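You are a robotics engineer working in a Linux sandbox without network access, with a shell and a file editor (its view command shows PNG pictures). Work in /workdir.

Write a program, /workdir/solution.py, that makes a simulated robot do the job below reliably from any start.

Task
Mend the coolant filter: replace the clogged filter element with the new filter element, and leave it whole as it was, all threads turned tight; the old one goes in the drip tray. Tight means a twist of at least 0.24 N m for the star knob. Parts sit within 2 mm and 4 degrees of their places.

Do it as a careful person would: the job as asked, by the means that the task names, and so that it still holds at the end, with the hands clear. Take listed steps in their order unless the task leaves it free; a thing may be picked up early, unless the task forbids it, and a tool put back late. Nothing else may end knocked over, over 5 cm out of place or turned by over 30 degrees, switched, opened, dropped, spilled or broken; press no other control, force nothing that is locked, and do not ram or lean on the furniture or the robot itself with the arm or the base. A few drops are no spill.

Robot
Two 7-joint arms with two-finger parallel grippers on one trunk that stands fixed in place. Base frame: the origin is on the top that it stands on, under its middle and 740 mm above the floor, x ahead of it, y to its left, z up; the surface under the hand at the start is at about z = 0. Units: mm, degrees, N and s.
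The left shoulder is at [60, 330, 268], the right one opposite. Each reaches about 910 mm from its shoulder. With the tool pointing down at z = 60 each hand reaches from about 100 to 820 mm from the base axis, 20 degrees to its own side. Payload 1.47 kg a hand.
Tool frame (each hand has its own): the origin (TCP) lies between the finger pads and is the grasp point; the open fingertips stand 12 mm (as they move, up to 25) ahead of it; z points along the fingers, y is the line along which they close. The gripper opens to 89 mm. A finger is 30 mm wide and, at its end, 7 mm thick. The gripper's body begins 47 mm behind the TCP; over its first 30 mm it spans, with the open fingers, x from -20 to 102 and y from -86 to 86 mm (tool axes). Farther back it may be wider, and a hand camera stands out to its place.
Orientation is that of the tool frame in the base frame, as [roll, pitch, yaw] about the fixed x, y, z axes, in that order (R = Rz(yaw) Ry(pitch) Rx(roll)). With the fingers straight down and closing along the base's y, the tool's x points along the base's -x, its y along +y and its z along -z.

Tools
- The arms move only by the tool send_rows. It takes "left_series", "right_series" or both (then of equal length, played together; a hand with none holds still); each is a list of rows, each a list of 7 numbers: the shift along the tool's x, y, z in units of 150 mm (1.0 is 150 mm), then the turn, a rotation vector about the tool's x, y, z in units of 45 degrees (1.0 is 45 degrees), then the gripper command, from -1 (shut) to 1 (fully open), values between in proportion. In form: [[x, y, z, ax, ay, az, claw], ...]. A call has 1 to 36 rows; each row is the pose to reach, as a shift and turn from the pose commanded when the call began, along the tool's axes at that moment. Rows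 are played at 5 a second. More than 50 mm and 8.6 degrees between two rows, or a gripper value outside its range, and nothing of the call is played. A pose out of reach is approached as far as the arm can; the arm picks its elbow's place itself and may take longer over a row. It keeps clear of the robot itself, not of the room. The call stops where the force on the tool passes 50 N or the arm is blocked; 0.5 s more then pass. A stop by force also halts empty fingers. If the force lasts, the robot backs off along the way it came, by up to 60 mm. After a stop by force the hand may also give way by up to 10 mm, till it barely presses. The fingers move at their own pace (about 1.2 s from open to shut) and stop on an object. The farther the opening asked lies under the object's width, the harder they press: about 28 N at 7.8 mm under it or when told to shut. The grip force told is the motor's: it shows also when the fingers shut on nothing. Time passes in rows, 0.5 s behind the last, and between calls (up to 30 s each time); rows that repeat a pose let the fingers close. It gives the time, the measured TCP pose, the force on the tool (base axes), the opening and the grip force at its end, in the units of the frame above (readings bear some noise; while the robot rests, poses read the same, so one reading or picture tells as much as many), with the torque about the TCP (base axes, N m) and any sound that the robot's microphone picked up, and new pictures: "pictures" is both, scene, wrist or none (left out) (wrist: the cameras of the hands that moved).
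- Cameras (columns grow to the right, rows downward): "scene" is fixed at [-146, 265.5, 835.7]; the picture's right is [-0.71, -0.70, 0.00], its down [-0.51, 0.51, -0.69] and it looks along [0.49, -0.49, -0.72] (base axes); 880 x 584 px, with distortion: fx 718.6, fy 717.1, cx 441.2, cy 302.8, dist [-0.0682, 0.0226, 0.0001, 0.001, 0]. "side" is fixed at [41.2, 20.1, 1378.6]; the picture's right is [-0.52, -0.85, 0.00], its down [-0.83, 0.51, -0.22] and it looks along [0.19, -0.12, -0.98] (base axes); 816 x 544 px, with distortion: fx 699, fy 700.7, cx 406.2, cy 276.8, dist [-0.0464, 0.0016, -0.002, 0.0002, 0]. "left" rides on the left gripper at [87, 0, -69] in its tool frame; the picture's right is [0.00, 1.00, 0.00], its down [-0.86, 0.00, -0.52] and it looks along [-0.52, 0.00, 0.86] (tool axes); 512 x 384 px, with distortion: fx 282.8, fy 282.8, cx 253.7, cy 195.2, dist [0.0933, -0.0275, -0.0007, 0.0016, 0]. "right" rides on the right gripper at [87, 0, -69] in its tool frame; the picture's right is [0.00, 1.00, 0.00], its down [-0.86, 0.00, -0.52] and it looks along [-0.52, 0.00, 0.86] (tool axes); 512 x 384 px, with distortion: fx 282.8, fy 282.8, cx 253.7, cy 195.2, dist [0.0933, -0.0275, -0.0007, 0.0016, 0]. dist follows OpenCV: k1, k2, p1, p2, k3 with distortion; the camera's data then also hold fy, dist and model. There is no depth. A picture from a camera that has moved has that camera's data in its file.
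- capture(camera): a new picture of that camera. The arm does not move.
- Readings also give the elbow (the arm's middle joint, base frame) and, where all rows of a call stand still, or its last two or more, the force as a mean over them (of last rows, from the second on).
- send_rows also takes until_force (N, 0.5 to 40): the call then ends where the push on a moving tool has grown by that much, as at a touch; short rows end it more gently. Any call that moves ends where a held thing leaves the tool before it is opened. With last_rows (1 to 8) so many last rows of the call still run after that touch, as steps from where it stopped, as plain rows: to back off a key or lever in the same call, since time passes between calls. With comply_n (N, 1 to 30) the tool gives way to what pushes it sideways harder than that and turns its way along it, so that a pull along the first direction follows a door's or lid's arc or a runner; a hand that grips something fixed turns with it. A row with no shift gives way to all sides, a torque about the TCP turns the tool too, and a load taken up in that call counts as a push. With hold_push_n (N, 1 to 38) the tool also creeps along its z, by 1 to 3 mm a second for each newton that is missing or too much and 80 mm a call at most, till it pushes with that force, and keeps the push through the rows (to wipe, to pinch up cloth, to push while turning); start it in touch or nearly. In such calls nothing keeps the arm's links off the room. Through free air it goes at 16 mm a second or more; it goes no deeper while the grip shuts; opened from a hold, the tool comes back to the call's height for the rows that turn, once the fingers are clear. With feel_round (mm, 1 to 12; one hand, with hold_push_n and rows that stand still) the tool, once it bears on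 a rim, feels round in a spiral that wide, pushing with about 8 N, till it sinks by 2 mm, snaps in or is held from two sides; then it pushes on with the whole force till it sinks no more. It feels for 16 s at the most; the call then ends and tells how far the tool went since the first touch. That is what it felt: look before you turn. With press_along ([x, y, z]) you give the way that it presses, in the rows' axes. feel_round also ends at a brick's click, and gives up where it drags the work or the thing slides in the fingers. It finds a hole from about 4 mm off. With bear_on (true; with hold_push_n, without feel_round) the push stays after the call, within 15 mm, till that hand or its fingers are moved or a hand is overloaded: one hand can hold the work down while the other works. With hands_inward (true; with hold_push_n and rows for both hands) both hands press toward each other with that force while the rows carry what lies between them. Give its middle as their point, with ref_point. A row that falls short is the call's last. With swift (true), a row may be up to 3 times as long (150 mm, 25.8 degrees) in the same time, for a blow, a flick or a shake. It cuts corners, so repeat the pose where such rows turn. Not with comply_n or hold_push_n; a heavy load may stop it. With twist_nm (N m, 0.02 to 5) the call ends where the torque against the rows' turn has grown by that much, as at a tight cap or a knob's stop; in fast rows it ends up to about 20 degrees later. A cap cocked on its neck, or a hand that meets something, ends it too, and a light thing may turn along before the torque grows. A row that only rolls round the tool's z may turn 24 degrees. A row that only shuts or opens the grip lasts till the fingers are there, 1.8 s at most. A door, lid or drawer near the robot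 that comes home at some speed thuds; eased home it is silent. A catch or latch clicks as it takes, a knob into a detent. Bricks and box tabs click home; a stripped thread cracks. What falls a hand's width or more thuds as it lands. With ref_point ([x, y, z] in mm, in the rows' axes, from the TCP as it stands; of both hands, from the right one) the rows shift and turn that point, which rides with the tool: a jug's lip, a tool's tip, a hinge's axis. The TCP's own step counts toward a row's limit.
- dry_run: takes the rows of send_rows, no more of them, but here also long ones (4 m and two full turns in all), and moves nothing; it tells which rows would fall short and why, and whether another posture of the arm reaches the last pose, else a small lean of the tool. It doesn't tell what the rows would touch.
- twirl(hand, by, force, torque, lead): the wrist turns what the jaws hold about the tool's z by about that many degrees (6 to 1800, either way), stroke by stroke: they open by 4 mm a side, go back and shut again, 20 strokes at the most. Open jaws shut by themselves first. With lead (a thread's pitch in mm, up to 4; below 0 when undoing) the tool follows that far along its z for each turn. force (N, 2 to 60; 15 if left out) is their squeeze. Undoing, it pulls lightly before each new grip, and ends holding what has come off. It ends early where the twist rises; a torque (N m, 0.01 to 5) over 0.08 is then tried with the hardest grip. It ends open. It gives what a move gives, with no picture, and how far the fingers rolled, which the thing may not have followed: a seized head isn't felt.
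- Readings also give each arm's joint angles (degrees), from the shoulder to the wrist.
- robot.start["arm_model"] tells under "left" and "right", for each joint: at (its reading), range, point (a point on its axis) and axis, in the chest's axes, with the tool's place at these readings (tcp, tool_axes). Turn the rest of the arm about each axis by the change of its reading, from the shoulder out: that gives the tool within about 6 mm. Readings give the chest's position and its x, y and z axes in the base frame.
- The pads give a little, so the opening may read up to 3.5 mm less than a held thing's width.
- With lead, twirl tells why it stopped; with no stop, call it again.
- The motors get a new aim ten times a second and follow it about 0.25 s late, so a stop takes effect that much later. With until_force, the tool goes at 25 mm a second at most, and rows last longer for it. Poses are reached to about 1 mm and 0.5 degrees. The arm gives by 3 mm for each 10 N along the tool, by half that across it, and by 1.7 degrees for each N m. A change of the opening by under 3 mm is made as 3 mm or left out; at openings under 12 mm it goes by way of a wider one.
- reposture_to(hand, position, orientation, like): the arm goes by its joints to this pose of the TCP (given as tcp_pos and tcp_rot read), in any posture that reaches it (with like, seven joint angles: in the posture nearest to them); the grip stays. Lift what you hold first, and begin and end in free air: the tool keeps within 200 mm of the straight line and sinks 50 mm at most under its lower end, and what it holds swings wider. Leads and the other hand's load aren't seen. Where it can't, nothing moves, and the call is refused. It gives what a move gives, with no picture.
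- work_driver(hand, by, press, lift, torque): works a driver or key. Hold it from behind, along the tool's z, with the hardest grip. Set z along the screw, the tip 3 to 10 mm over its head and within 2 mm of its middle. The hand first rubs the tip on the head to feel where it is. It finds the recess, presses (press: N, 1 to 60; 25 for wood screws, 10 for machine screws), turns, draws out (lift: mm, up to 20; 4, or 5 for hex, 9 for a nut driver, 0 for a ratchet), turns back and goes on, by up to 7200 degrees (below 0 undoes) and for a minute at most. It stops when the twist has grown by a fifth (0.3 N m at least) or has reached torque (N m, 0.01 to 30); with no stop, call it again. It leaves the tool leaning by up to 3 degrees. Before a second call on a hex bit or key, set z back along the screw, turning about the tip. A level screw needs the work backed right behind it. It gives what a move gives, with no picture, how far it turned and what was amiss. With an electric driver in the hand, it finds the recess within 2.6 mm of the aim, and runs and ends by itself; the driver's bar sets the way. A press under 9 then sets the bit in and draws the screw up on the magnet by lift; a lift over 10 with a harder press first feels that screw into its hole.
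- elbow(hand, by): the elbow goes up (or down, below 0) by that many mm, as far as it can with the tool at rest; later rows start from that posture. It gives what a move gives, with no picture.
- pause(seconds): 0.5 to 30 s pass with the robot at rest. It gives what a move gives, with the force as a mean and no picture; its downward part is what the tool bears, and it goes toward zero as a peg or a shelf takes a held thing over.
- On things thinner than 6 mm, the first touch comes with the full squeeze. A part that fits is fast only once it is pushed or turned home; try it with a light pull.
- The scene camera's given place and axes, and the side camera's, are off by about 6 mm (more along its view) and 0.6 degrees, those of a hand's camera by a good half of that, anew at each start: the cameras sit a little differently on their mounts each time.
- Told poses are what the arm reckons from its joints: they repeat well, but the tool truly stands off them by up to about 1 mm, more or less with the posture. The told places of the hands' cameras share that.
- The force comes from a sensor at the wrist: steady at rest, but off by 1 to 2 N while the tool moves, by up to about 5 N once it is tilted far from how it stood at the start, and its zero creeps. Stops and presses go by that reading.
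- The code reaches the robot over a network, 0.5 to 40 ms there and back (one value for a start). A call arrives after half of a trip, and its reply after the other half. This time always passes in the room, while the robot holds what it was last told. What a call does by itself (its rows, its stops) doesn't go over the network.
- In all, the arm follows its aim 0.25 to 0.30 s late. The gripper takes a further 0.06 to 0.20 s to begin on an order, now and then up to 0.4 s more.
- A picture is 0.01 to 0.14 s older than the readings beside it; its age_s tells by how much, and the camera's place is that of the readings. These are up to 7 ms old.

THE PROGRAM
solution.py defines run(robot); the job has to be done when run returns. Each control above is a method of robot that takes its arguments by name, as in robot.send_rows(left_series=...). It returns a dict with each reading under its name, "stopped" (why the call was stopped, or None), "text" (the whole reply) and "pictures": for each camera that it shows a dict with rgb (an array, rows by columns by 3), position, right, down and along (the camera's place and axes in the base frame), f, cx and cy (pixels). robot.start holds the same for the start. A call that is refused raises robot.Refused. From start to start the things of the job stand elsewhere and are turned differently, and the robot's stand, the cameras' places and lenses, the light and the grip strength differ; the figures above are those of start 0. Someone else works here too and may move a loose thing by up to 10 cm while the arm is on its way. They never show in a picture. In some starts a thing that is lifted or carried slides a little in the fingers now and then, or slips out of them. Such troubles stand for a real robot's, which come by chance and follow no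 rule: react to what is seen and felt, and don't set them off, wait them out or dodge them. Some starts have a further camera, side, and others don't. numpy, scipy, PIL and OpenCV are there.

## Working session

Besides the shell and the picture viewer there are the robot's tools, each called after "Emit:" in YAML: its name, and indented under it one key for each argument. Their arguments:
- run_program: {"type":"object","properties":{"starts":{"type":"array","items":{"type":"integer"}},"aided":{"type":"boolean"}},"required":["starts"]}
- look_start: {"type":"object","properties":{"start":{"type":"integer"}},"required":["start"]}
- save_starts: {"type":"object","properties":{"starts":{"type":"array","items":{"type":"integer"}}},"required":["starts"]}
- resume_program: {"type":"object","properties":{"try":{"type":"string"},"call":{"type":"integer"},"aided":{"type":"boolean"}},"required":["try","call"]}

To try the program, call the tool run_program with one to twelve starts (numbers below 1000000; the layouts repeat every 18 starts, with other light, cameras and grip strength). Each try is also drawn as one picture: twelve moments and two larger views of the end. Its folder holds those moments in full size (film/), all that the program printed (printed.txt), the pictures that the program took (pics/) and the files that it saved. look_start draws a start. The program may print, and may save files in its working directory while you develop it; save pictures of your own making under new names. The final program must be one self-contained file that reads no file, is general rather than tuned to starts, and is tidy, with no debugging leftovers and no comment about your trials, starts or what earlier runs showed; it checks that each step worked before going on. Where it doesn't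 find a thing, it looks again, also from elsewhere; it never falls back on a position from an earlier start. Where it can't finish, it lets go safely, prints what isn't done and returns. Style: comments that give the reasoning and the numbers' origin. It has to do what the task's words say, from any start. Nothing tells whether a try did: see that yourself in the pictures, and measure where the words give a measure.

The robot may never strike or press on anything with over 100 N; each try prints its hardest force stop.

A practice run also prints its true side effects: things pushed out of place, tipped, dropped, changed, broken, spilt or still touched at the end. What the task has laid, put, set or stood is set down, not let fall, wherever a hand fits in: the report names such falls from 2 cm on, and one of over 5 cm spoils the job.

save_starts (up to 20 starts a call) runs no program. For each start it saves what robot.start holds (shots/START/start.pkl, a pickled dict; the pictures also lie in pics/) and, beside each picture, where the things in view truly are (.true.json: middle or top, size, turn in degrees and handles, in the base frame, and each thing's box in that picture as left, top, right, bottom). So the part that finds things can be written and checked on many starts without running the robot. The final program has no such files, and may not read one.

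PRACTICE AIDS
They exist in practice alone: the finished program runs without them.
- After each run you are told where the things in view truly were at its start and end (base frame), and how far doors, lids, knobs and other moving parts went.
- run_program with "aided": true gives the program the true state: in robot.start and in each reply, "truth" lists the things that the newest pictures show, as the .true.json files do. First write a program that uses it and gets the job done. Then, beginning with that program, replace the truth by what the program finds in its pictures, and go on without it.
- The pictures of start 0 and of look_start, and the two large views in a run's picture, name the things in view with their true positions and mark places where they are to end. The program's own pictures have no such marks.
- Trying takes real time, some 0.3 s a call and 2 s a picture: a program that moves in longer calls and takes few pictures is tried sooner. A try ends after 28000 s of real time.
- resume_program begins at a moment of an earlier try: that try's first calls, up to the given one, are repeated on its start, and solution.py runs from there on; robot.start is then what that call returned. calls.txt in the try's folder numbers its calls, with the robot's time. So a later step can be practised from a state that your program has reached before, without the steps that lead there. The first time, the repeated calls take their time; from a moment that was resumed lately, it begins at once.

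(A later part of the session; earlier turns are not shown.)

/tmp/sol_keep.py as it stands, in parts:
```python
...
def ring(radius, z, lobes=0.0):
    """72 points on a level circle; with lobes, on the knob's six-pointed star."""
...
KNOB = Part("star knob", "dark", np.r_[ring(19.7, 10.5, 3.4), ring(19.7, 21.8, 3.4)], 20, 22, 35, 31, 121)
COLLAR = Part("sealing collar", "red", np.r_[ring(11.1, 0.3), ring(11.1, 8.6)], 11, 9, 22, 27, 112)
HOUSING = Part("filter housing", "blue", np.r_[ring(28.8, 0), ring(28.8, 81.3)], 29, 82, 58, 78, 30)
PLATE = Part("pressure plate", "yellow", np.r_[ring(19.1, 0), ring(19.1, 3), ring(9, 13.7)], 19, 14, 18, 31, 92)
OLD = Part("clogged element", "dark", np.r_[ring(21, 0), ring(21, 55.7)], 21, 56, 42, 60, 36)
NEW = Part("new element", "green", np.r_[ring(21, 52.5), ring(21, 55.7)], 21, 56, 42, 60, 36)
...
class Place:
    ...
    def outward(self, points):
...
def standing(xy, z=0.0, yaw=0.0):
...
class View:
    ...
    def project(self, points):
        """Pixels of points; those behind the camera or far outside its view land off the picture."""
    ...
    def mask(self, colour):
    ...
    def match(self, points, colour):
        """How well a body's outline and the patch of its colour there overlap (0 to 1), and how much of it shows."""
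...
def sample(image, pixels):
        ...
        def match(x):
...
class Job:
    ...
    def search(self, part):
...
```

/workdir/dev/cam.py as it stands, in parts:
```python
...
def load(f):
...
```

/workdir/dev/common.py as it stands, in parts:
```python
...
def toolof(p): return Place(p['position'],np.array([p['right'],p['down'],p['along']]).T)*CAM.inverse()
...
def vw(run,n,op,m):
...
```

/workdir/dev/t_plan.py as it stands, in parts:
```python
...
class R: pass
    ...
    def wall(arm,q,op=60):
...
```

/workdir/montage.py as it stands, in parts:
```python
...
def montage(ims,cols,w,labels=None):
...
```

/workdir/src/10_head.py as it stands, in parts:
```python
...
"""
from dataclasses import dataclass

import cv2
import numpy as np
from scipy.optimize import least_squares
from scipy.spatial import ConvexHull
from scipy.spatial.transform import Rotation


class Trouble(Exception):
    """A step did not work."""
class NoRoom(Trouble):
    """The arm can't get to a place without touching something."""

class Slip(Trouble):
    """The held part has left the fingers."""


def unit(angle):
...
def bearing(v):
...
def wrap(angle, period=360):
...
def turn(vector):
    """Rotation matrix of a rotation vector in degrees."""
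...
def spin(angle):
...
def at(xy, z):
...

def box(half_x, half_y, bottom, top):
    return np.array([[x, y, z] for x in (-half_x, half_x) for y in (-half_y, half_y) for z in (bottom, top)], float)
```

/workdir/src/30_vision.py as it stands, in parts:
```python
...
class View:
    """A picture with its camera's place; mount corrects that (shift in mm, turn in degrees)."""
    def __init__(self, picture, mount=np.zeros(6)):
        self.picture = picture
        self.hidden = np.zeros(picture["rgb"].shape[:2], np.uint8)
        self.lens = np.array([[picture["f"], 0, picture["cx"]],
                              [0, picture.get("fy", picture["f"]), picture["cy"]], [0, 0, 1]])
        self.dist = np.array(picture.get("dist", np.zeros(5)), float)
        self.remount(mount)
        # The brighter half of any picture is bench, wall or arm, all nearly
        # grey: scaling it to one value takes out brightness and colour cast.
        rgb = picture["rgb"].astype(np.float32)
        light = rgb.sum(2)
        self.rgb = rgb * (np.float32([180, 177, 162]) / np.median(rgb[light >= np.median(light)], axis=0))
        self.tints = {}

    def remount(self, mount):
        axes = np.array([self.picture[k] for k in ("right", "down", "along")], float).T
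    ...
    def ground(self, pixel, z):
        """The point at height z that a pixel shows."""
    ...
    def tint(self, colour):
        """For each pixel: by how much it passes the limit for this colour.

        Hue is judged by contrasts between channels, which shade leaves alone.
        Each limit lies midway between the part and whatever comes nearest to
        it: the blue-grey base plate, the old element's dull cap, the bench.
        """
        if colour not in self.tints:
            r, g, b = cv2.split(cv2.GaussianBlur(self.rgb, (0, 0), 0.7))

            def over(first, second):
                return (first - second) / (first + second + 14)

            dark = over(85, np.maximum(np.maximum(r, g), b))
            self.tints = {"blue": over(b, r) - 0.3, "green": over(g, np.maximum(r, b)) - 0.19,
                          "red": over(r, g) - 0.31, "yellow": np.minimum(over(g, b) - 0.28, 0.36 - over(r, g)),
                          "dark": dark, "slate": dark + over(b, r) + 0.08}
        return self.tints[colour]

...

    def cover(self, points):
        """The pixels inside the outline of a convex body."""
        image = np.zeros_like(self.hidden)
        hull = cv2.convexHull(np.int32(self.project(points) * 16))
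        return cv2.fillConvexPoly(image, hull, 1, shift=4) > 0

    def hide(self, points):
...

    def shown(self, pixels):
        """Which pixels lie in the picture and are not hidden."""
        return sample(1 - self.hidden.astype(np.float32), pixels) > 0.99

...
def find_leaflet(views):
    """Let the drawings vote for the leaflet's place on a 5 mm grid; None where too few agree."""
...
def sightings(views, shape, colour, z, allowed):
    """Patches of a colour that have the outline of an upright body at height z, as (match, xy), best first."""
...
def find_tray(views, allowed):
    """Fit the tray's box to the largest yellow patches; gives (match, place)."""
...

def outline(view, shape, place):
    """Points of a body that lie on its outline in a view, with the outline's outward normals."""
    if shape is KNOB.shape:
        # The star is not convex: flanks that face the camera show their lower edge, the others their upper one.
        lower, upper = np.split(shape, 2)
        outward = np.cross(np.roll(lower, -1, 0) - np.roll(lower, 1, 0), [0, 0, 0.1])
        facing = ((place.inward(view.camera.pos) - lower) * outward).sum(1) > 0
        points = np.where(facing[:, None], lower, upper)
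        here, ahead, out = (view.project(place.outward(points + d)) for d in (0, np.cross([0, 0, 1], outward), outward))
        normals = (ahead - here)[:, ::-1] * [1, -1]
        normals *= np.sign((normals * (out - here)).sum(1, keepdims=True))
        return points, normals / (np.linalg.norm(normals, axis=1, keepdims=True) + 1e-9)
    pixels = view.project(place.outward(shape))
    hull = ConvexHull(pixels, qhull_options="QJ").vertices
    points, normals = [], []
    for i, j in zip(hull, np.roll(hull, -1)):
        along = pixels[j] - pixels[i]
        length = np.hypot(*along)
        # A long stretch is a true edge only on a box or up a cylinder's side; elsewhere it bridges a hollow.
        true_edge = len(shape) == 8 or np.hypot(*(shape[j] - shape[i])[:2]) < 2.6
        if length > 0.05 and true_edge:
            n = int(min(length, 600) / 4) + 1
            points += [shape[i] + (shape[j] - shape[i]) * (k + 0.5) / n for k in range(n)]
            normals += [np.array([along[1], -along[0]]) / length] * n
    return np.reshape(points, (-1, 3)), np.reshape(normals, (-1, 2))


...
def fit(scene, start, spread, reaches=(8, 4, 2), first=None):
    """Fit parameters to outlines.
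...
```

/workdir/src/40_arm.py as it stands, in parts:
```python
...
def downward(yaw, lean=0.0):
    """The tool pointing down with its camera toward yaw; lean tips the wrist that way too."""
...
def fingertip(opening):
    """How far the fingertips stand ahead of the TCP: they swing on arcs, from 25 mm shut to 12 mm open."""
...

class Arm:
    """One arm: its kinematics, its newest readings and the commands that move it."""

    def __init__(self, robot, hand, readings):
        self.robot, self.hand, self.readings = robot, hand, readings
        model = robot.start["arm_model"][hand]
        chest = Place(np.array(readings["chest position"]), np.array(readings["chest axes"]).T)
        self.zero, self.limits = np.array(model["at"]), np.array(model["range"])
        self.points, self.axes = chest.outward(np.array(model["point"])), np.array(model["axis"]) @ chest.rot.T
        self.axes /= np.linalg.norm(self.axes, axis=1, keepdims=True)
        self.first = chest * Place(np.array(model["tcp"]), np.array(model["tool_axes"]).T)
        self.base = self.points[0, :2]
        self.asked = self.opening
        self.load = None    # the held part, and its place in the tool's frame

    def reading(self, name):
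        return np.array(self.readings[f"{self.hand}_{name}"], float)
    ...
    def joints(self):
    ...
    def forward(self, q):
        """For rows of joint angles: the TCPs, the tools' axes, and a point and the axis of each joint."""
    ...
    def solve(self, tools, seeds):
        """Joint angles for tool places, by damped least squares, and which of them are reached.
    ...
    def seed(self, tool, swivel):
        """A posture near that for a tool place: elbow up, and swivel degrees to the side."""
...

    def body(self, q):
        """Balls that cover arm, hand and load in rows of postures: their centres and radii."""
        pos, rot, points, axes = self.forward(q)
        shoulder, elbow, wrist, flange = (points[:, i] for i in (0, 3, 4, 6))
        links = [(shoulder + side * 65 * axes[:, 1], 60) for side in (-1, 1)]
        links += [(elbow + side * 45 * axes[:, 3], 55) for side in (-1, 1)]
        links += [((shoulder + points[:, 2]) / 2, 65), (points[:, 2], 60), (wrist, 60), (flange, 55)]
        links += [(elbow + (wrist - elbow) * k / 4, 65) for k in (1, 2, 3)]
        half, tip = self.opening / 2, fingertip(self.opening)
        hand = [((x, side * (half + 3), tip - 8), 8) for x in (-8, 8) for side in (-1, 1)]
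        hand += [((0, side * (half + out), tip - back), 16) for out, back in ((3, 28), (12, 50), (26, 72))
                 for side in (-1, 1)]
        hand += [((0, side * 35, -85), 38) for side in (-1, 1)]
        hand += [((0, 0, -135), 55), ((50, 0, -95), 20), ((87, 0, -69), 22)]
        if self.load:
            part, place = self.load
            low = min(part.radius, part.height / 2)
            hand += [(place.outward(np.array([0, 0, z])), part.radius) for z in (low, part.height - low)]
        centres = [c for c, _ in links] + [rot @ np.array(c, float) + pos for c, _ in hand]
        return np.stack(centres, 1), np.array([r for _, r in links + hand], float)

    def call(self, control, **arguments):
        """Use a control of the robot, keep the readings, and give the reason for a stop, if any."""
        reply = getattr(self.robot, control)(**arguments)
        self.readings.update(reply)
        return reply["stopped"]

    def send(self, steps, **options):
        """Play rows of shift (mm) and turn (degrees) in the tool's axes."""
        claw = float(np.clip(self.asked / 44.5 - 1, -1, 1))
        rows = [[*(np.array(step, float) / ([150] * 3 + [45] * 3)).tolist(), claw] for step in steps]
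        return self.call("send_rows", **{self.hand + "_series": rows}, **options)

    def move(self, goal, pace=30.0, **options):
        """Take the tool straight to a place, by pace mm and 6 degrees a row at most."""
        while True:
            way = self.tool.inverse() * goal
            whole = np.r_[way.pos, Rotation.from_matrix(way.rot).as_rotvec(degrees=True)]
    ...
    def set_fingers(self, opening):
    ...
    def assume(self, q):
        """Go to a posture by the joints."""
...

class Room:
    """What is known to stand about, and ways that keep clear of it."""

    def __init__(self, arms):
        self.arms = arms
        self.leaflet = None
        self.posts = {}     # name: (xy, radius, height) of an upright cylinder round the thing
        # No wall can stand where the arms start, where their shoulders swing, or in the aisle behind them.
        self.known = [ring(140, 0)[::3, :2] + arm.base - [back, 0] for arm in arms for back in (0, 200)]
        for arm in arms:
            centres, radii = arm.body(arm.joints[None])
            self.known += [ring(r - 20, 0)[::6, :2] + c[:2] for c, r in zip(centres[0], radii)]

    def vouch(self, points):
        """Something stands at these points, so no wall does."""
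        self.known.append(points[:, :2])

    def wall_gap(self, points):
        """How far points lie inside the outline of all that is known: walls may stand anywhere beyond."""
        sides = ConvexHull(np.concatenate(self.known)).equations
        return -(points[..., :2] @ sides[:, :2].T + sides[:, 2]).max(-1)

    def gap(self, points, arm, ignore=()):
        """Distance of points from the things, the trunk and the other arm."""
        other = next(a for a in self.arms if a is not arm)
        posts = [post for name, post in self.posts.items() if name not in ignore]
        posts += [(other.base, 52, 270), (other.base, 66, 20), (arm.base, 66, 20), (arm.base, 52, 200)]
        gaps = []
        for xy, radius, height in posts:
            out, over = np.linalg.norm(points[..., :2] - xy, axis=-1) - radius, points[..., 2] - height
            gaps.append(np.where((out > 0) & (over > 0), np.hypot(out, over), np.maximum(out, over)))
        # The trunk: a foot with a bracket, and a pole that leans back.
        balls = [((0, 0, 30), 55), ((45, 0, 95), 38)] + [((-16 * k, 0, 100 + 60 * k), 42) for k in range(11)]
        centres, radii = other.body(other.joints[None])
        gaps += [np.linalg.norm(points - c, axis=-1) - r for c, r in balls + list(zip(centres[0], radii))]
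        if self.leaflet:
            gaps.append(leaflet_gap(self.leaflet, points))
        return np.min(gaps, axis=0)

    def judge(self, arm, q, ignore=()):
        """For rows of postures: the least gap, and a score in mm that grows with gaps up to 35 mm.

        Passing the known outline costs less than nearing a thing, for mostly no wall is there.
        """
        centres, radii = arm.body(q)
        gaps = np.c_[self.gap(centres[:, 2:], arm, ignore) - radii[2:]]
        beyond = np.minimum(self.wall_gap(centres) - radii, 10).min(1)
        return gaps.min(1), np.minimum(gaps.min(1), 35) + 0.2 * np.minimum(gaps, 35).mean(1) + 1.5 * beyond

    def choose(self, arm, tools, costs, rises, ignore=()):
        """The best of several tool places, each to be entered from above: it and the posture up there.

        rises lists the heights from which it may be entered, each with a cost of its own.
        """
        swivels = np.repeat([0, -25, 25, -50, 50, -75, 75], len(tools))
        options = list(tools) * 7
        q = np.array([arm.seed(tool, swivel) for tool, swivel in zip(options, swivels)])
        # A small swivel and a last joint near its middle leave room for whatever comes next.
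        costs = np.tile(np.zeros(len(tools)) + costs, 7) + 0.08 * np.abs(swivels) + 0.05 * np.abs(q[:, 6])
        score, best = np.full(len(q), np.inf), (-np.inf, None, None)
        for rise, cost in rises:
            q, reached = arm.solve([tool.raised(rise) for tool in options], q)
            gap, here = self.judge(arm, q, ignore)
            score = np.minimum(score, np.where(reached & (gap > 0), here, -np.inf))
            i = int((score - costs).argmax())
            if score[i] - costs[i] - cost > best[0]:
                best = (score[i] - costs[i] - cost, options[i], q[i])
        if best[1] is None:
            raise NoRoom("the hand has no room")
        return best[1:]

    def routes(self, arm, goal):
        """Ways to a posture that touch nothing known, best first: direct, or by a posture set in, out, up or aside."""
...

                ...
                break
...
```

```bash
cd /workdir && cat > dev/t_crop.py <<'EOF'
exec(open('dev/common.py').read())
import re
P={'KNOB':KNOB,'COLLAR':COLLAR,'HOUSING':HOUSING,'PLATE':PLATE,'OLD':OLD,'NEW':NEW}
ims=[];lab=[]
for R in ['013_start0','013_start3','014_start6','014_start7','014_start8','014_start10','014_start13','014_start16']:
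    log=open(f'runs/{R}/printed.txt').read()
    mm=re.search(r'calibrate = None P\((\S+) (\S+) \S+ y(\S+) .*?\)(\[.*?\])',log)
    if not mm: continue
    m=np.array(eval(mm.group(4)))
    ns=sorted(int(f.split('/')[-1][:3]) for f in glob.glob(f'runs/{R}/pics/*_right.png'))[1:]
    tools={n:toolof(load(f'runs/{R}/pics/{n:03d}_right.png')) for n in ns}
    for name,x,y,z,yaw in re.findall(r'reach_for (\w+) = \w+ P\((\S+) (\S+) (\S+) y(\S+)',log):
        if name not in('OLD','NEW'): continue
        part=P[name]; pl=standing([float(x),float(y)],float(z),float(yaw))
        c=[n for n in ns if np.linalg.norm(tools[n].xy-pl.xy)<10 and 70<tools[n].pos[2]-pl.pos[2]<100 and n>20]
        if not c: continue
        v=vw(R,c[0],62,m); p=v.project(pl.outward(np.array([0,0,35.])))[0].astype(int)
        im=v.picture['rgb'][max(p[1]-80,0):p[1]+80,p[0]-80:p[0]+80,::-1]; ims.append(im.copy())
        r,g,b=cv2.split(v.rgb); gr=(g-np.maximum(r,b))/(g+np.maximum(r,b)+14); px=v.project(pl.outward(ring(17,56)))
        lab.append('%s %.2f %d'%(name,np.median(sample(gr,px)),np.median(sample(g,px))))
cv2.imwrite('v/a.png',montage(ims,6,200,lab))
EOF
python3 dev/t_crop.py; grep -h -A1 "screw_on" -A12 runs/013_start[0134]/printed.txt | grep -E "lower|twirl" | cut -c1-150
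```

```text
 lower P(180.1 -8.1 159.5 y60 t0.1) = 0.10 
 #211 twirl t597 P(179.3 -9.7 157.5 y-120 t0.1) op 51.1 F [ 0.2  0.2 -0.6]  ['fingers rolled: 720.0', 'strokes: 5']
 #212 twirl t649 P(178.7 -11.1 156.1 y-121 t0.9) op 51.1 F [ 0.3  0.6 -0.6]  ['fingers rolled: 720.0', 'strokes: 5']
 #213 twirl t699 P(179.2 -9.9 154.5 y-63 t0.5) op 51.1 F [ 0.1  0.7 -0.9] the twist at the wrist rose to the torque asked for ['fingers rolled: 498.0'
 lower P(229.7 141.5 158.4 y61 t0.1) = 0.30 
 #214 twirl t588 P(229.6 140.7 156.6 y61 t0.2) op 51.2 F [ 0.   0.3 -0.5]  ['head pan, tilt: [5.7, 64.3]', 'fingers rolled: 720.0', 'strokes: 6']
 #215 twirl t642 P(229.1 139.9 155.0 y61 t0.7) op 51.2 F [ 0.   0.2 -0.4]  ['head pan, tilt: [5.7, 64.3]', 'fingers rolled: 720.0', 'strokes: 6']
 #216 twirl t692 P(229.8 140.4 153.3 y117 t1.4) op 51.2 F [ 0.2  0.2 -0.5] the twist at the wrist rose to the torque asked for ['head pan, tilt: [5.7,
 lower P(229.8 138.7 158.6 y61 t0.4) = -0.20 
 #209 twirl t608 P(230.2 139.5 157.3 y60 t1.0) op 51.1 F [ 1.   0.7 -0.1]  ['fingers rolled: 720.0', 'strokes: 6']
 #210 twirl t663 P(230.1 139.4 155.4 y60 t0.9) op 51.1 F [0.6 0.5 0.1]  ['fingers rolled: 720.0', 'strokes: 6']
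 #211 twirl t714 P(230.0 138.8 154.8 y116 t1.7) op 51.6 F [1.  0.6 0.1] the twist at the wrist rose to the torque asked for ['fingers rolled: 525.0', 
 lower P(180.9 191.7 159.1 y80 t0.1) = -0.20 
 #210 twirl t581 P(180.2 190.0 156.5 y80 t0.2) op 51.2 F [0.3 0.2 0.2]  ['head pan, tilt: [-0.7, 60.0]', 'fingers rolled: 720.0', 'strokes: 6']
 #211 twirl t634 P(180.1 190.5 154.8 y80 t0.9) op 51.2 F [0.5 0.2 0.3]  ['head pan, tilt: [-0.7, 60.0]', 'fingers rolled: 720.0', 'strokes: 6']
 #212 twirl t684 P(179.9 190.0 153.5 y76 t1.4) op 51.2 F [0.6 0.2 0.5] the twist at the wrist rose to the torque asked for ['head pan, tilt: [-0.7, 60
```

View /workdir/v/a.png

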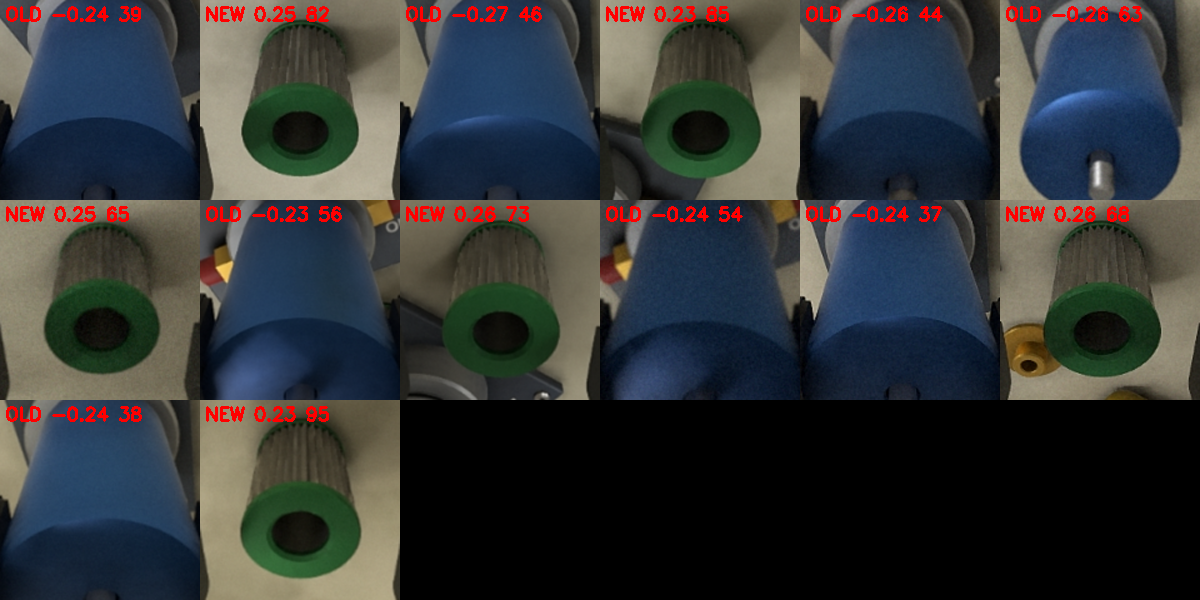

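```bash
cd /workdir && python3 - <<'EOF'
s=open('dev/t_crop.py').read()
s=s.replace("        if not c: continue\n","""        if name=='NEW': continue
        c=[n for n in c if vw(R,n,62,m).match(pl.outward(HOUSING.shape),'blue')[0]<.1 and vw(R,n,62,m).mask('yellow')[120:300,200:310].mean()<.03]
        if not c: continue
""")
s=s.replace("cv2.imwrite(","""for R,ns in (('019_start17',range(20,80,6)),):
    pass
cv2.imwrite(""")
open('dev/t_crop2.py','w').write(s)
EOF
python3 dev/t_crop2.py; python3 - <<'EOF'
import cv2,glob,numpy as np,sys
sys.path.insert(0,'/workdir')
from montage import montage
a=cv2.imread('/workdir/v/a.png')
fs=sorted(glob.glob('/workdir/runs/013_start0/pics/*_right.png'))
b=montage([cv2.imread(fs[i]) for i in (2,6,len(fs)-5)],3,400)
cv2.imwrite('/workdir/v/a.png',np.vstack([a,b]))
EOF
```

```text
(no output)
```

View /workdir/v/a.png

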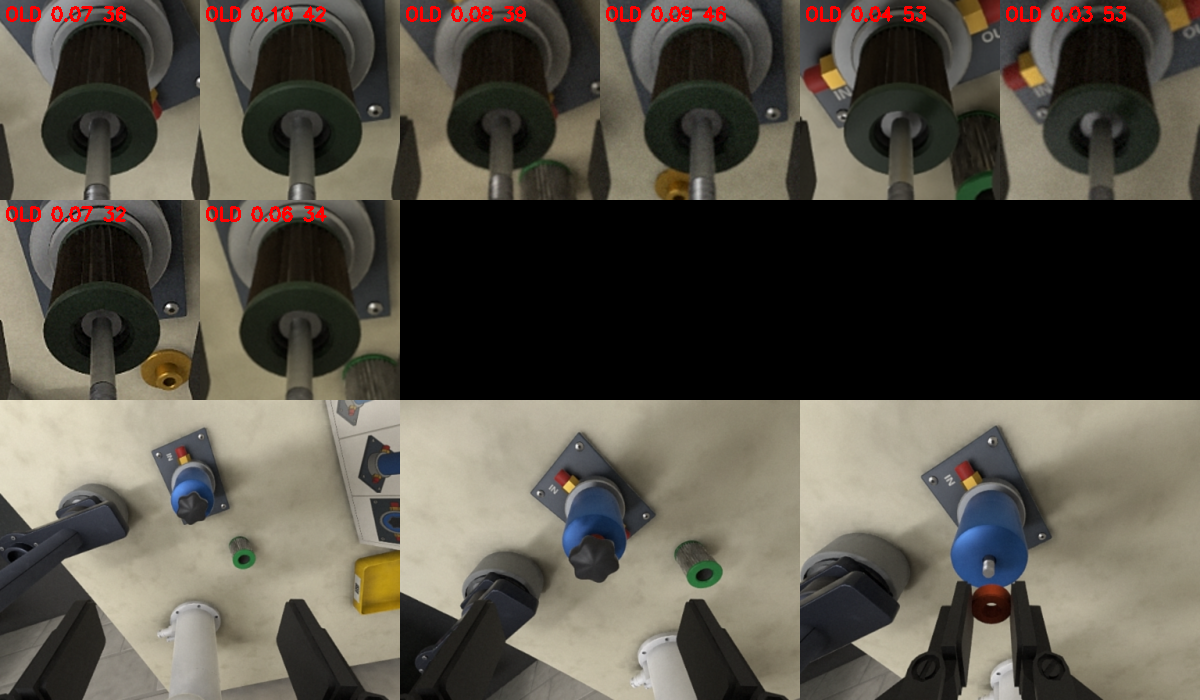

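```bash
cd /workdir && mkdir -p old && cp -r src old/src_v1 && python3 - <<'EOF'
s=open('src/10_head.py').read()
s=s.replace('''from dataclasses import dataclass
''','''from dataclasses import dataclass
from itertools import chain, product
''').replace("import least_squares","import least_squares, minimize").replace("from scipy.spatial import ConvexHull\n","from scipy.spatial import ConvexHull\nfrom scipy.spatial.distance import cdist\n")
s=s.replace('''class Slip(Trouble):
    """The held part has left the fingers."""''','''class Lost(Trouble):
    """The part has slipped, or isn't where it should be, and has to be sought."""''')
s=s.replace('''def box(half_x''','''def drum(radius, bottom, top, lobes=0.0):
    return np.r_[ring(radius, bottom, lobes), ring(radius, top, lobes)]


def box(half_x''')
open('src/10_head.py','w').write(s)
EOF
cat > src/20_parts.py <<'EOF'
# ------------------------------------------------------------------ the things

@dataclass(frozen=True, eq=False)
class Part:
    name: str
    colour: str
    mark: np.ndarray     # the piece of that colour by which it is measured while upright
    pieces: tuple        # convex bodies that make it up, the widest first; its foot is at the origin
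    width: float         # across the place where it is gripped
    grip: float          # the TCP's height over its foot when it is gripped
    seat: float          # the height of its foot in the whole filter
    rights: float        # let go at this tilt, its weight still pulls it upright
    reversible: bool = False

    @property
    def solid(self):
        return np.concatenate(self.pieces)

    @property
    def radius(self):
        return self.solid[:, 0].max()

    @property
    def height(self):
        return self.solid[:, 2].max()

    @property
    def middle(self):
        return np.array([0, 0, self.height / 2])


# Sizes are those of the filter's parts.  The fingertips stand 21 to 25 mm ahead
# of the TCP, so each grip height leaves them a few mm over what lies under the
# gripped piece.  The tilts are some 12 degrees short of tipping over.
KNOB = Part("star knob", "dark", drum(19.7, 10.5, 21.8, 3.4), (drum(18.5, 10.5, 21.8), drum(9, 0, 10.5)), 35, 31, 121, 20)
COLLAR = Part("sealing collar", "red", drum(11.1, 0.3, 8.6), (drum(11, 0, 9),), 22, 27, 112, 50, True)
HOUSING = Part("filter housing", "blue", drum(28.8, 0, 81.3), (drum(29, 0, 82),), 58, 78, 30, 20)
PLATE = Part("pressure plate", "yellow", np.r_[drum(19.1, 0, 3), ring(9, 13.7)], (drum(19, 0, 3), drum(9, 3, 14)), 18, 31, 92, 64)
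OLD = Part("clogged element", "dark", drum(21, 0, 55.7), (drum(21, 0, 56),), 42, 60, 36, 20, True)
NEW = Part("new element", "green", drum(21, 52.5, 55.7), (drum(21, 0, 56),), 42, 60, 36, 20, True)

ROD_TOP = 128
PITCH = 1.25
BASE_PLATE = box(46.5, 68.3, 0, 6)
# What stays fixed, as upright blocks (half lengths, rounding, height): base
# plate, pipe fittings, spigot, core tube, tie rod.
FIXTURE = (((46, 68), 0, 6), ((0, 52), 12, 30), ((0, 0), 34, 36), ((0, 0), 13, 82), ((0, 0), 4, ROD_TOP))
TRAY = box(55, 70, 0, 30)
TRAY_FLOOR = 4

# The leaflet is a board of 420 x 300 mm that leans back at 60 degrees on a
# stand 190 mm deep.  Its coloured drawings serve as landmarks: colour, mm to
# the left of the board's middle, mm up the board.
LEAFLET = np.array([[x, y, z] for x, z in ((-97, 0), (62, 266), (98, 266), (98, 0)) for y in (-210, 210)], float)
DRAWINGS = (("blue", -151, 215), ("blue", -186, 258), ("blue", -51, 76), ("blue", -152, 78),
            ("red", 150, 74), ("red", 116, 124), ("yellow", -50, 202), ("yellow", -85, 257),
            ("green", 51, 226), ("green", 16, 264))


@dataclass
class Place:
    """Where a thing's foot is, and how the thing is turned."""
    pos: np.ndarray
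    rot: np.ndarray

    @property
    def xy(self):
        return self.pos[:2]

    @property
    def yaw(self):
        return bearing(self.rot[:, 0])

    @property
    def tilt(self):
        return float(np.degrees(np.arccos(np.clip(self.rot[2, 2], -1, 1))))

    def outward(self, points):
        return points @ self.rot.T + self.pos

    def inward(self, points):
        return (points - self.pos) @ self.rot

    def inverse(self):
        return Place(-self.pos @ self.rot, self.rot.T)

    def raised(self, height):
        return Place(self.pos + [0, 0, height], self.rot)

    def __mul__(self, other):
        return Place(self.outward(other.pos), self.rot @ other.rot)


def standing(xy, z=0.0, yaw=0.0):
    return Place(at(xy, z), spin(yaw))


def within(place, corners, point, margin=0.0):
    """Does a point lie over a box's ground plan?"""
    return bool(place and (np.abs(place.inward(point)[:2]) < corners[-1, :2] + margin).all())


def leaflet_gap(leaflet, points):
    """Distance of points from the wedge that the leaflet and its stand fill."""
    x, y, z = np.moveaxis(leaflet.inward(points), -1, 0)
    return np.max([np.abs(y) - 210, z * 0.5 - (x + 92) * 0.866, z - 266, x - 98], axis=0)


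EOF
python3 - <<'EOF'
s=open('/workdir/src/30_vision.py').read()
a=s.index('            dark = over(85'); b=s.index('        return self.tints[colour]')
s=s[:a]+'''            value = np.maximum(np.maximum(r, g), b)
            self.tints = {"blue": over(b, r) - 0.2, "green": over(g, np.maximum(r, b)) - 0.13,
                          "red": over(r, g) - 0.26, "yellow": np.minimum(over(g, b) - 0.26, 0.28 - over(r, g)),
                          "dark": np.minimum(over(self.darkness, value), 0.15 - over(b, r)),
                          "slate": over(85, value) + over(b, r) + 0.08}
'''+s[b:]
s=s.replace('''        self.tints = {}

    def remount''','''        self.darkness = np.full(self.hidden.shape, 85, np.float32)
        self.tints = {}

    def remount''')
s=s.replace('''    def shown(self, pixels):''','''    def discount(self, points):
        """In front of this body, which is dark itself, only what is a third darker still counts as dark."""
        region = cv2.dilate(np.uint8(self.cover(points)), np.ones((5, 5), np.uint8)) > 0
        values = self.rgb[region & (self.hidden == 0)].max(1)
        if len(values) > 50:
            self.darkness[region] = min(85, 0.67 * np.percentile(values, 60))
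            self.tints = {}

    def shown(self, pixels):''')
s=s.replace('''    def cover(self, points):
        """The pixels inside the outline of a convex body."""
        image = np.zeros_like(self.hidden)
        hull = cv2.convexHull(np.int32(self.project(points) * 16))
        return cv2.fillConvexPoly(image, hull, 1, shift=4) > 0
''','''    def cover(self, *bodies):
        """The pixels inside the outlines of convex bodies."""
        image = np.zeros_like(self.hidden)
        for points in bodies:
            cv2.fillConvexPoly(image, cv2.convexHull(np.int32(self.project(points) * 16)), 1, shift=4)
        return image > 0
''')
s=s.replace("KNOB.shape","KNOB.mark")
s=s.replace('''def outline(view''','''def height_on_rod(views, part, xy):
    """The height of a part's foot, if it is on the rod that stands at xy."""
    def match(z):
        return np.mean([view.match(part.mark + at(xy, z), part.colour)[0] for view in views])

    z = max(range(int(part.seat) - 6, ROD_TOP + 6, 2), key=match)
    return z if match(z) > 0.55 else None


def find_pose(views, part, xy, floor):
    """How a part lies near xy, from its silhouettes seen from several sides; gives (match, place).

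    floor(point) is the height of what it would rest on.
    """
    size, sights = np.hypot(part.radius, part.height / 2), []
    for view in views:
        near = view.cover(drum(size + 15, 0, 2 * size + 6) + at(xy, 0)) & (view.hidden == 0)
        patch = near & (view.mask(part.colour) | (view.mask("dark") if part is NEW else False))
        if patch.sum() > 30:
            sights.append((view, patch, view.hidden == 0))
    if len(sights) < 2:
        return 0.0, None

    def place(x):
        """x: its middle, how far it floats over the floor, its tilt and the bearing of that."""
        rot = spin(x[4]) @ turn([0, x[3], 0])
        low = (part.solid @ rot[2]).min()
        return Place(at(x[:2] - (rot @ part.middle)[:2], floor(at(x, 0)) + x[2] - low), rot)

    def misfit(x):
        pose, matches = place(x), []
        for view, patch, shown in sights:
            inside = view.cover(*(pose.outward(piece) for piece in part.pieces)) & shown
            matches.append(np.count_nonzero(inside & patch) / np.count_nonzero(inside | patch))
        return 0.002 * x[2] ** 2 - np.mean(matches)

    middle = np.mean([view.ground(np.argwhere(patch).mean(0)[::-1], size / 2)[:2] for view, patch, _ in sights], axis=0)
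    fits = []
    for tilt in (0, 45, 90, 135, 180):
        x = min((np.r_[middle, 0, tilt, way] for way in range(0, 360, 30)), key=misfit)
        for scale in (1, 0.4):
            simplex = x + scale * np.r_[np.zeros((1, 5)), np.diag([8, 8, 3, 15, 30])]
            x = minimize(misfit, x, method="Nelder-Mead", options={"initial_simplex": simplex, "maxfev": 70}).x
        fits.append((-misfit(x), place(x)))
    match, pose = max(fits, key=lambda f: f[0])
    flipped = pose * Place(2 * part.middle, turn([0, 180, 0]))
    if part is HOUSING:
        # Its outline is the same either way round, but only its closed end shows the rod's hole.
        top, foot = (hole_contrast(views, end) for end in (pose, flipped))
        pose = pose if top > foot else flipped
    return match, flipped if part.reversible and pose.tilt > 90 else pose


def hole_contrast(views, place):
    """How much the middle of the housing's top differs from the ring round it; a middling value if it faces no camera."""
    contrasts = []
    for view in views:
        sight = place.inward(view.camera.pos) - 2 * HOUSING.middle
        hole, around = (view.project(place.outward(ring(radius, HOUSING.height))) for radius in (2, 12))
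        if sight[2] > 0.35 * np.linalg.norm(sight) and view.shown(around).all():
            inner, outer = sample(view.rgb, hole).mean(0), np.median(sample(view.rgb, around), axis=0)
            contrasts.append(np.abs(inner - outer).sum() / outer.sum())
    return np.mean(contrasts) if contrasts else 0.15


def outline(view''')
open('/workdir/src/30_vision.py','w').write(s.rstrip('\n')+'\n\n\n')

s=open('/workdir/src/40_arm.py').read()
s=s.replace('''class Arm:''','''def finger_corners(opening):
    return box(15, opening / 2 + 7, 0, fingertip(opening))


def upright_lean(part, axis):
    """The tool's lean that stands a held part upright, given the part's axis in the tool's frame."""
    lean = bearing(-axis[[2, 0]])
    return wrap(lean + 20, 180) - 20 if part.reversible else lean


class Arm:''')
s=s.replace('''        self.load = None    # the held part, and its place in the tool's frame
''','''        self.load = None    # the held part, and its place in the tool's frame
        self.gripped = 0.0  # the opening at which it is held
''')
a=s.index('    def body(self, q):'); b=s.index('    def send(self')
s=s[:a]+'''    def body(self, q):
        """Balls that cover arm, hand and load in rows of postures: their centres and radii.

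        The first two are the shoulder; those from FINGERS on are fingers and load.
        """
        pos, rot, points, axes = self.forward(q)
        shoulder, elbow, wrist, flange = (points[:, i] for i in (0, 3, 4, 6))
        links = [(shoulder + side * 65 * axes[:, 1], 60) for side in (-1, 1)]
        links += [(elbow + side * 45 * axes[:, 3], 63) for side in (-1, 1)]
        links += [((shoulder + points[:, 2]) / 2, 65), (points[:, 2], 60), (wrist, 60), (flange, 55)]
        links += [(elbow + (wrist - elbow) * k / 4, 67) for k in (1, 2, 3)]
        hand = [((0, -35, -85), 38), ((0, 35, -85), 38), ((0, 0, -135), 55), ((50, 0, -95), 20), ((87, 0, -69), 22)]
        half, tip = self.opening / 2, fingertip(self.opening)
        for side in (-1, 1):
            hand += [((x, side * (half + 3.5), tip - 5), 5) for x in (-10, 0, 10)]
            hand += [((0, side * (half + out), tip - back), 16) for out, back in ((2, 28), (12, 50), (26, 72))]
        if self.load:
            part, place = self.load
            low = min(part.radius, part.height / 2)
            hand += [(place.outward(np.array([0, 0, z])), part.radius) for z in (low, part.height - low)]
        centres = [c for c, _ in links] + [rot @ np.array(c, float) + pos for c, _ in hand]
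        return np.stack(centres, 1), np.array([r for _, r in links + hand], float)

    def call(self, control, **arguments):
        """Use a control of the robot and give the reason for a stop, if any; raises Lost if the load has gone."""
        self.readings.update(getattr(self.robot, control)(**arguments))
        stopped = self.readings["stopped"]
        if self.load and (abs(self.opening - self.gripped) > 2 or "left the tool" in str(stopped)):
            # Once they have had time to shut, empty fingers close far more than a shift in the grip would let them.
            self.readings.update(self.robot.pause(seconds=2))
            if self.opening < 0.62 * self.gripped:
                part, self.load = self.load[0], None
                raise Lost(f"the {part.name} slipped out")
            self.gripped = self.opening
        return stopped

'''+s[b:]
s=s.replace('''    """One arm: its kinematics, its newest readings and the commands that move it."""
''','''    """One arm: its kinematics, its newest readings and the commands that move it."""

    FINGERS = 16
''')
a=s.index('class Room:')
s=s[:a]+'''class Room:
    """What is known to stand about, and ways that keep clear of it."""

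    def __init__(self, arms):
        self.arms = arms
        self.leaflet = self.filter = self.tray = None
        self.places = {}    # where each part is, unless it is held or lost
        self.mishaps = []   # postures in which the right arm was stopped, or which the robot refused
        self.random = np.random.default_rng(0)
        # No wall can stand where the arms start, where their shoulders swing, or in the aisle behind them.
        self.known = [ring(140, 0)[::3] + at(arm.base - [back, 0], 0) for arm in arms for back in (0, 200)]
        for arm in arms:
            centres, radii = arm.body(arm.joints[None])
            self.known += [ring(r - 25, 0)[::6] + c for c, r in zip(centres[0], radii) if r > 25]

    def square_off(self):
        """The walls run square to the base plate, so the corners between the known things are free of them too."""
        known = self.filter.inward(np.concatenate(self.known))
        self.known.append(self.filter.outward(np.array(list(product(*zip(known.min(0), known.max(0)))))))

    def wall_gap(self, points):
        """How far points lie inside the outline of all that is known: walls may stand anywhere beyond."""
        sides = ConvexHull(np.concatenate(self.known)[:, :2]).equations
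        return -(points[..., :2] @ sides[:, :2].T + sides[:, 2]).max(-1)

    def floor(self, point):
        return BASE_PLATE[-1, 2] if within(self.filter, BASE_PLATE, point) else TRAY_FLOOR * within(self.tray, TRAY, point)

    def on_rod(self, part):
        place = self.places.get(part)
        return bool(place) and np.linalg.norm(place.xy - self.filter.xy) < 8 and place.pos[2] > 20

    def blocks(self):
        """What stands on the bench, as upright blocks: place, half lengths, rounding and height."""
        blocks = [(standing(arm.base), (0, 0), *size) for arm in self.arms for size in ((66, 20), (52, 200))]
        if self.filter:
            blocks += [(self.filter, *block) for block in FIXTURE]
        if self.tray:
            for half, side in product(np.diag(TRAY[-1, :2]), (-1, 1)):
                blocks.append((self.tray * standing(side * half), TRAY[-1, :2] - half, 3, TRAY[-1, 2]))
        for part, place in self.places.items():
            middle, points = place.outward(part.middle), place.outward(part.solid)
            blocks.append((standing(middle), (0, 0), np.hypot(*(points - middle).T[:2]).max(), points[:, 2].max()))
        return blocks

    def gap(self, points, arm, aim=None):
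        """Distance of points from the things, the trunk and the other arm; but not from what stands at aim."""
        gaps = [leaflet_gap(self.leaflet, points)] if self.leaflet else []
        for place, half, rounding, height in self.blocks():
            if aim is None or np.linalg.norm(place.xy - aim) > 8:
                x, y = np.moveaxis(np.abs(place.inward(points)[..., :2]) - half, -1, 0)
                gaps.append(past_corner(past_corner(x, y) - rounding, points[..., 2] - height))
        # The trunk is a foot with a bracket, and a pole that leans back.
        trunk = np.array([(0, 0, 30, 55), (45, 0, 95, 38)] + [(-16 * k, 0, 100 + 60 * k, 42) for k in range(11)])
        other = next(a for a in self.arms if a is not arm)
        centres, radii = other.body(other.joints[None])
        balls = cdist(points.reshape(-1, 3), np.r_[trunk[:, :3], centres[0]]) - np.r_[trunk[:, 3], radii]
        return np.min(gaps + [balls.min(1).reshape(points.shape[:-1])], axis=0)

    def judge(self, arm, q, aim=None):
        """For rows of postures: the least gap, and a score in mm that grows with gaps up to 35 mm.

        Passing the known outline isn't forbidden, for mostly no wall is there, but it costs dearly.
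        At an aim, fingers and load are meant to come close to the bench.
        """
        centres, radii = arm.body(q)
        gaps = self.gap(centres, arm, aim)
        last = None if aim is None else Arm.FINGERS
        gaps[:, :last] = np.minimum(gaps[:, :last], centres[:, :last, 2])
        gaps = np.minimum(gaps - radii, 35)[:, 2:]
        least, beyond = gaps.min(1), np.minimum(self.wall_gap(centres) - radii, 10).min(1)
        score = least + 0.2 * gaps.mean(1) + 1.5 * beyond + 5 * np.minimum(least - 8, 0)
        for mishap in self.mishaps:
            score -= 10 * np.maximum(20 - np.abs(q - mishap)[:, :6].max(1), 0)
        return least, score

    def choose(self, arm, tools, costs=0.0, rise=0.0, aim=None):
        """The best of several tool places, each to be entered from rise mm above: it and the posture up there."""
        swivels, index = np.array(list(product((0, -25, 25, -50, 50, -75, 75), range(len(tools))))).T
        q = np.array([arm.seed(tools[i], swivel) for swivel, i in zip(swivels, index)])
        score = np.full(len(q), np.inf)
        for height in np.linspace(0, rise, 3 if rise else 1):
            q, reached = arm.solve([tools[i].raised(height) for i in index], q)
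            gap, here = self.judge(arm, q, aim)
            q, index, score = (values[reached & (gap > 0)] for values in (q, index, np.minimum(score, here)))
            if len(q) == 0:
                raise NoRoom("the hand has no room")
        # A small swivel and a last joint near its middle leave room for whatever comes next.
        score -= (np.zeros(len(tools)) + costs)[index] + 0.08 * np.abs(q[:, 2]) + 0.05 * np.abs(q[:, 6])
        best = (score - 0.08 * np.abs(q - arm.joints)[:, :6].max(1)).argmax()
        return tools[index[best]], q[best]

    def route(self, arm, goal):
        """The corners of a way to a posture that touches nothing known.

        If the direct way is tighter than its ends, two corners on it are pushed
        about at random, hand and elbow, by less and less, and the best are kept.
        """
        def rate(ways):
            q = np.linspace(ways[:, :-1], ways[:, 1:], 9, axis=2)[:, :, 1:]
            gap, score = (values.reshape(len(ways), -1) for values in self.judge(arm, q.reshape(-1, 7)))
            length = np.abs(np.diff(ways, axis=1))[..., :6].max(2).sum(1)
            return gap.min(1), score.min(1), score.min(1) + score.mean(1) - 0.2 * length

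        best = direct = np.linspace(arm.joints, goal, 4)
        end_gaps, end_scores = self.judge(arm, direct[::3])
        (gap,), (worst,), (merit,) = rate(direct[None])
        if worst > end_scores.min() - 5:
            return direct[::3]
        pos, rot, _, _ = arm.forward(direct[1:3])
        push = np.zeros((2, 4))
        for spread in (60, 140, 100, 60, 30) + (140, 100, 60, 30) * (arm.load is None):
            noise = self.random.normal(size=(40, 1, 4)) + 0.6 * self.random.normal(size=(40, 2, 4))
            pushes = push + spread * noise * [0.8, 0.8, 0.8, 0.3]
            seeds = direct[1:3] + pushes[..., 3:] * [-1, 0, 1, 0, 0, 0, 0]
            tools = [Place(pos[k] + pair[k, :3], rot[k]) for pair in pushes for k in (0, 1)]
            corners, reached = arm.solve(tools, seeds.reshape(-1, 7))
            ways = np.tile(direct, (40, 1, 1))
            ways[:, 1:3] = corners.reshape(-1, 2, 7)
            gaps, _, merits = rate(ways)
            merits[~reached.reshape(-1, 2).all(1)] = -np.inf
            if merits.max() > merit:
                i = merits.argmax()
                best, push, gap, merit = ways[i], pushes[i], gaps[i], merits[i]
        if gap < min(end_gaps[0], 3) - 1:
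            raise NoRoom(f"the {arm.hand} arm finds no free way")
        return best

    def travel(self, arm, goal):
        """Bring the arm to a posture.  A load goes in short steps, which keeps it slow."""
        way = self.route(arm, goal)
        for start, end in zip(way, way[1:]):
            steps = int(np.abs(end - start)[:6].max() / (25 if arm.load else 70)) + 1
            for q in np.linspace(start, end, steps + 1)[1:]:
                try:
                    stopped = arm.assume(q)
                except arm.robot.Refused:
                    self.mishaps.append(q)
                    raise NoRoom(f"the {arm.hand} arm would meet the robot") from None
                if stopped:
                    self.mishaps.append(arm.joints)
                    raise Trouble(f"the {arm.hand} arm was stopped on its way")


'''
s=s.replace('''def finger_corners''','''def past_corner(a, b):
    """Distance from a corner, given the distances from its two faces (below 0 inside)."""
    return np.where((a > 0) & (b > 0), np.hypot(a, b), np.maximum(a, b))


def finger_corners''')
open('/workdir/src/40_arm.py','w').write(s)
EOF
cat > src/50_job.py <<'EOF'
# --------------------------------------------------------------------- the job

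class Job:
    def __init__(self, robot):
        self.robot = robot
        readings = dict(robot.start)
        self.arm, self.idle = Arm(robot, "right", readings), Arm(robot, "left", readings)
        self.room = Room([self.arm, self.idle])
        self.places = self.room.places
        self.mount = np.zeros(6)
        self.cruise = None      # the height from which the hand has gone straight down, if it has
        self.tight = False

    # ---- flying

    def fly(self, tools, costs=0.0, rise=0.0, aim=None):
        """Travel to rise mm over the best of these tool places, and give that place."""
        tool, q = self.room.choose(self.arm, tools, costs, rise, aim)
        self.cruise = None
        self.room.travel(self.arm, q)
        self.cruise = self.arm.tool.pos[2]
        return tool

    def ascend(self, most=np.inf):
        """Go straight up to where the hand came from."""
        tool = self.arm.tool
        if self.cruise and self.cruise > tool.pos[2] + 1:
            if self.arm.move(tool.raised(min(self.cruise - tool.pos[2], most)), pace=12):
                raise Trouble("the hand was held back on its way up")

    def clear_idle_arm(self):
        """Put the left arm where the right one won't meet it over the filter."""
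        idle, room = self.idle, self.room
        goal = room.filter.xy if room.filter else (self.arm.base + idle.base) / 2 + [170, 50]
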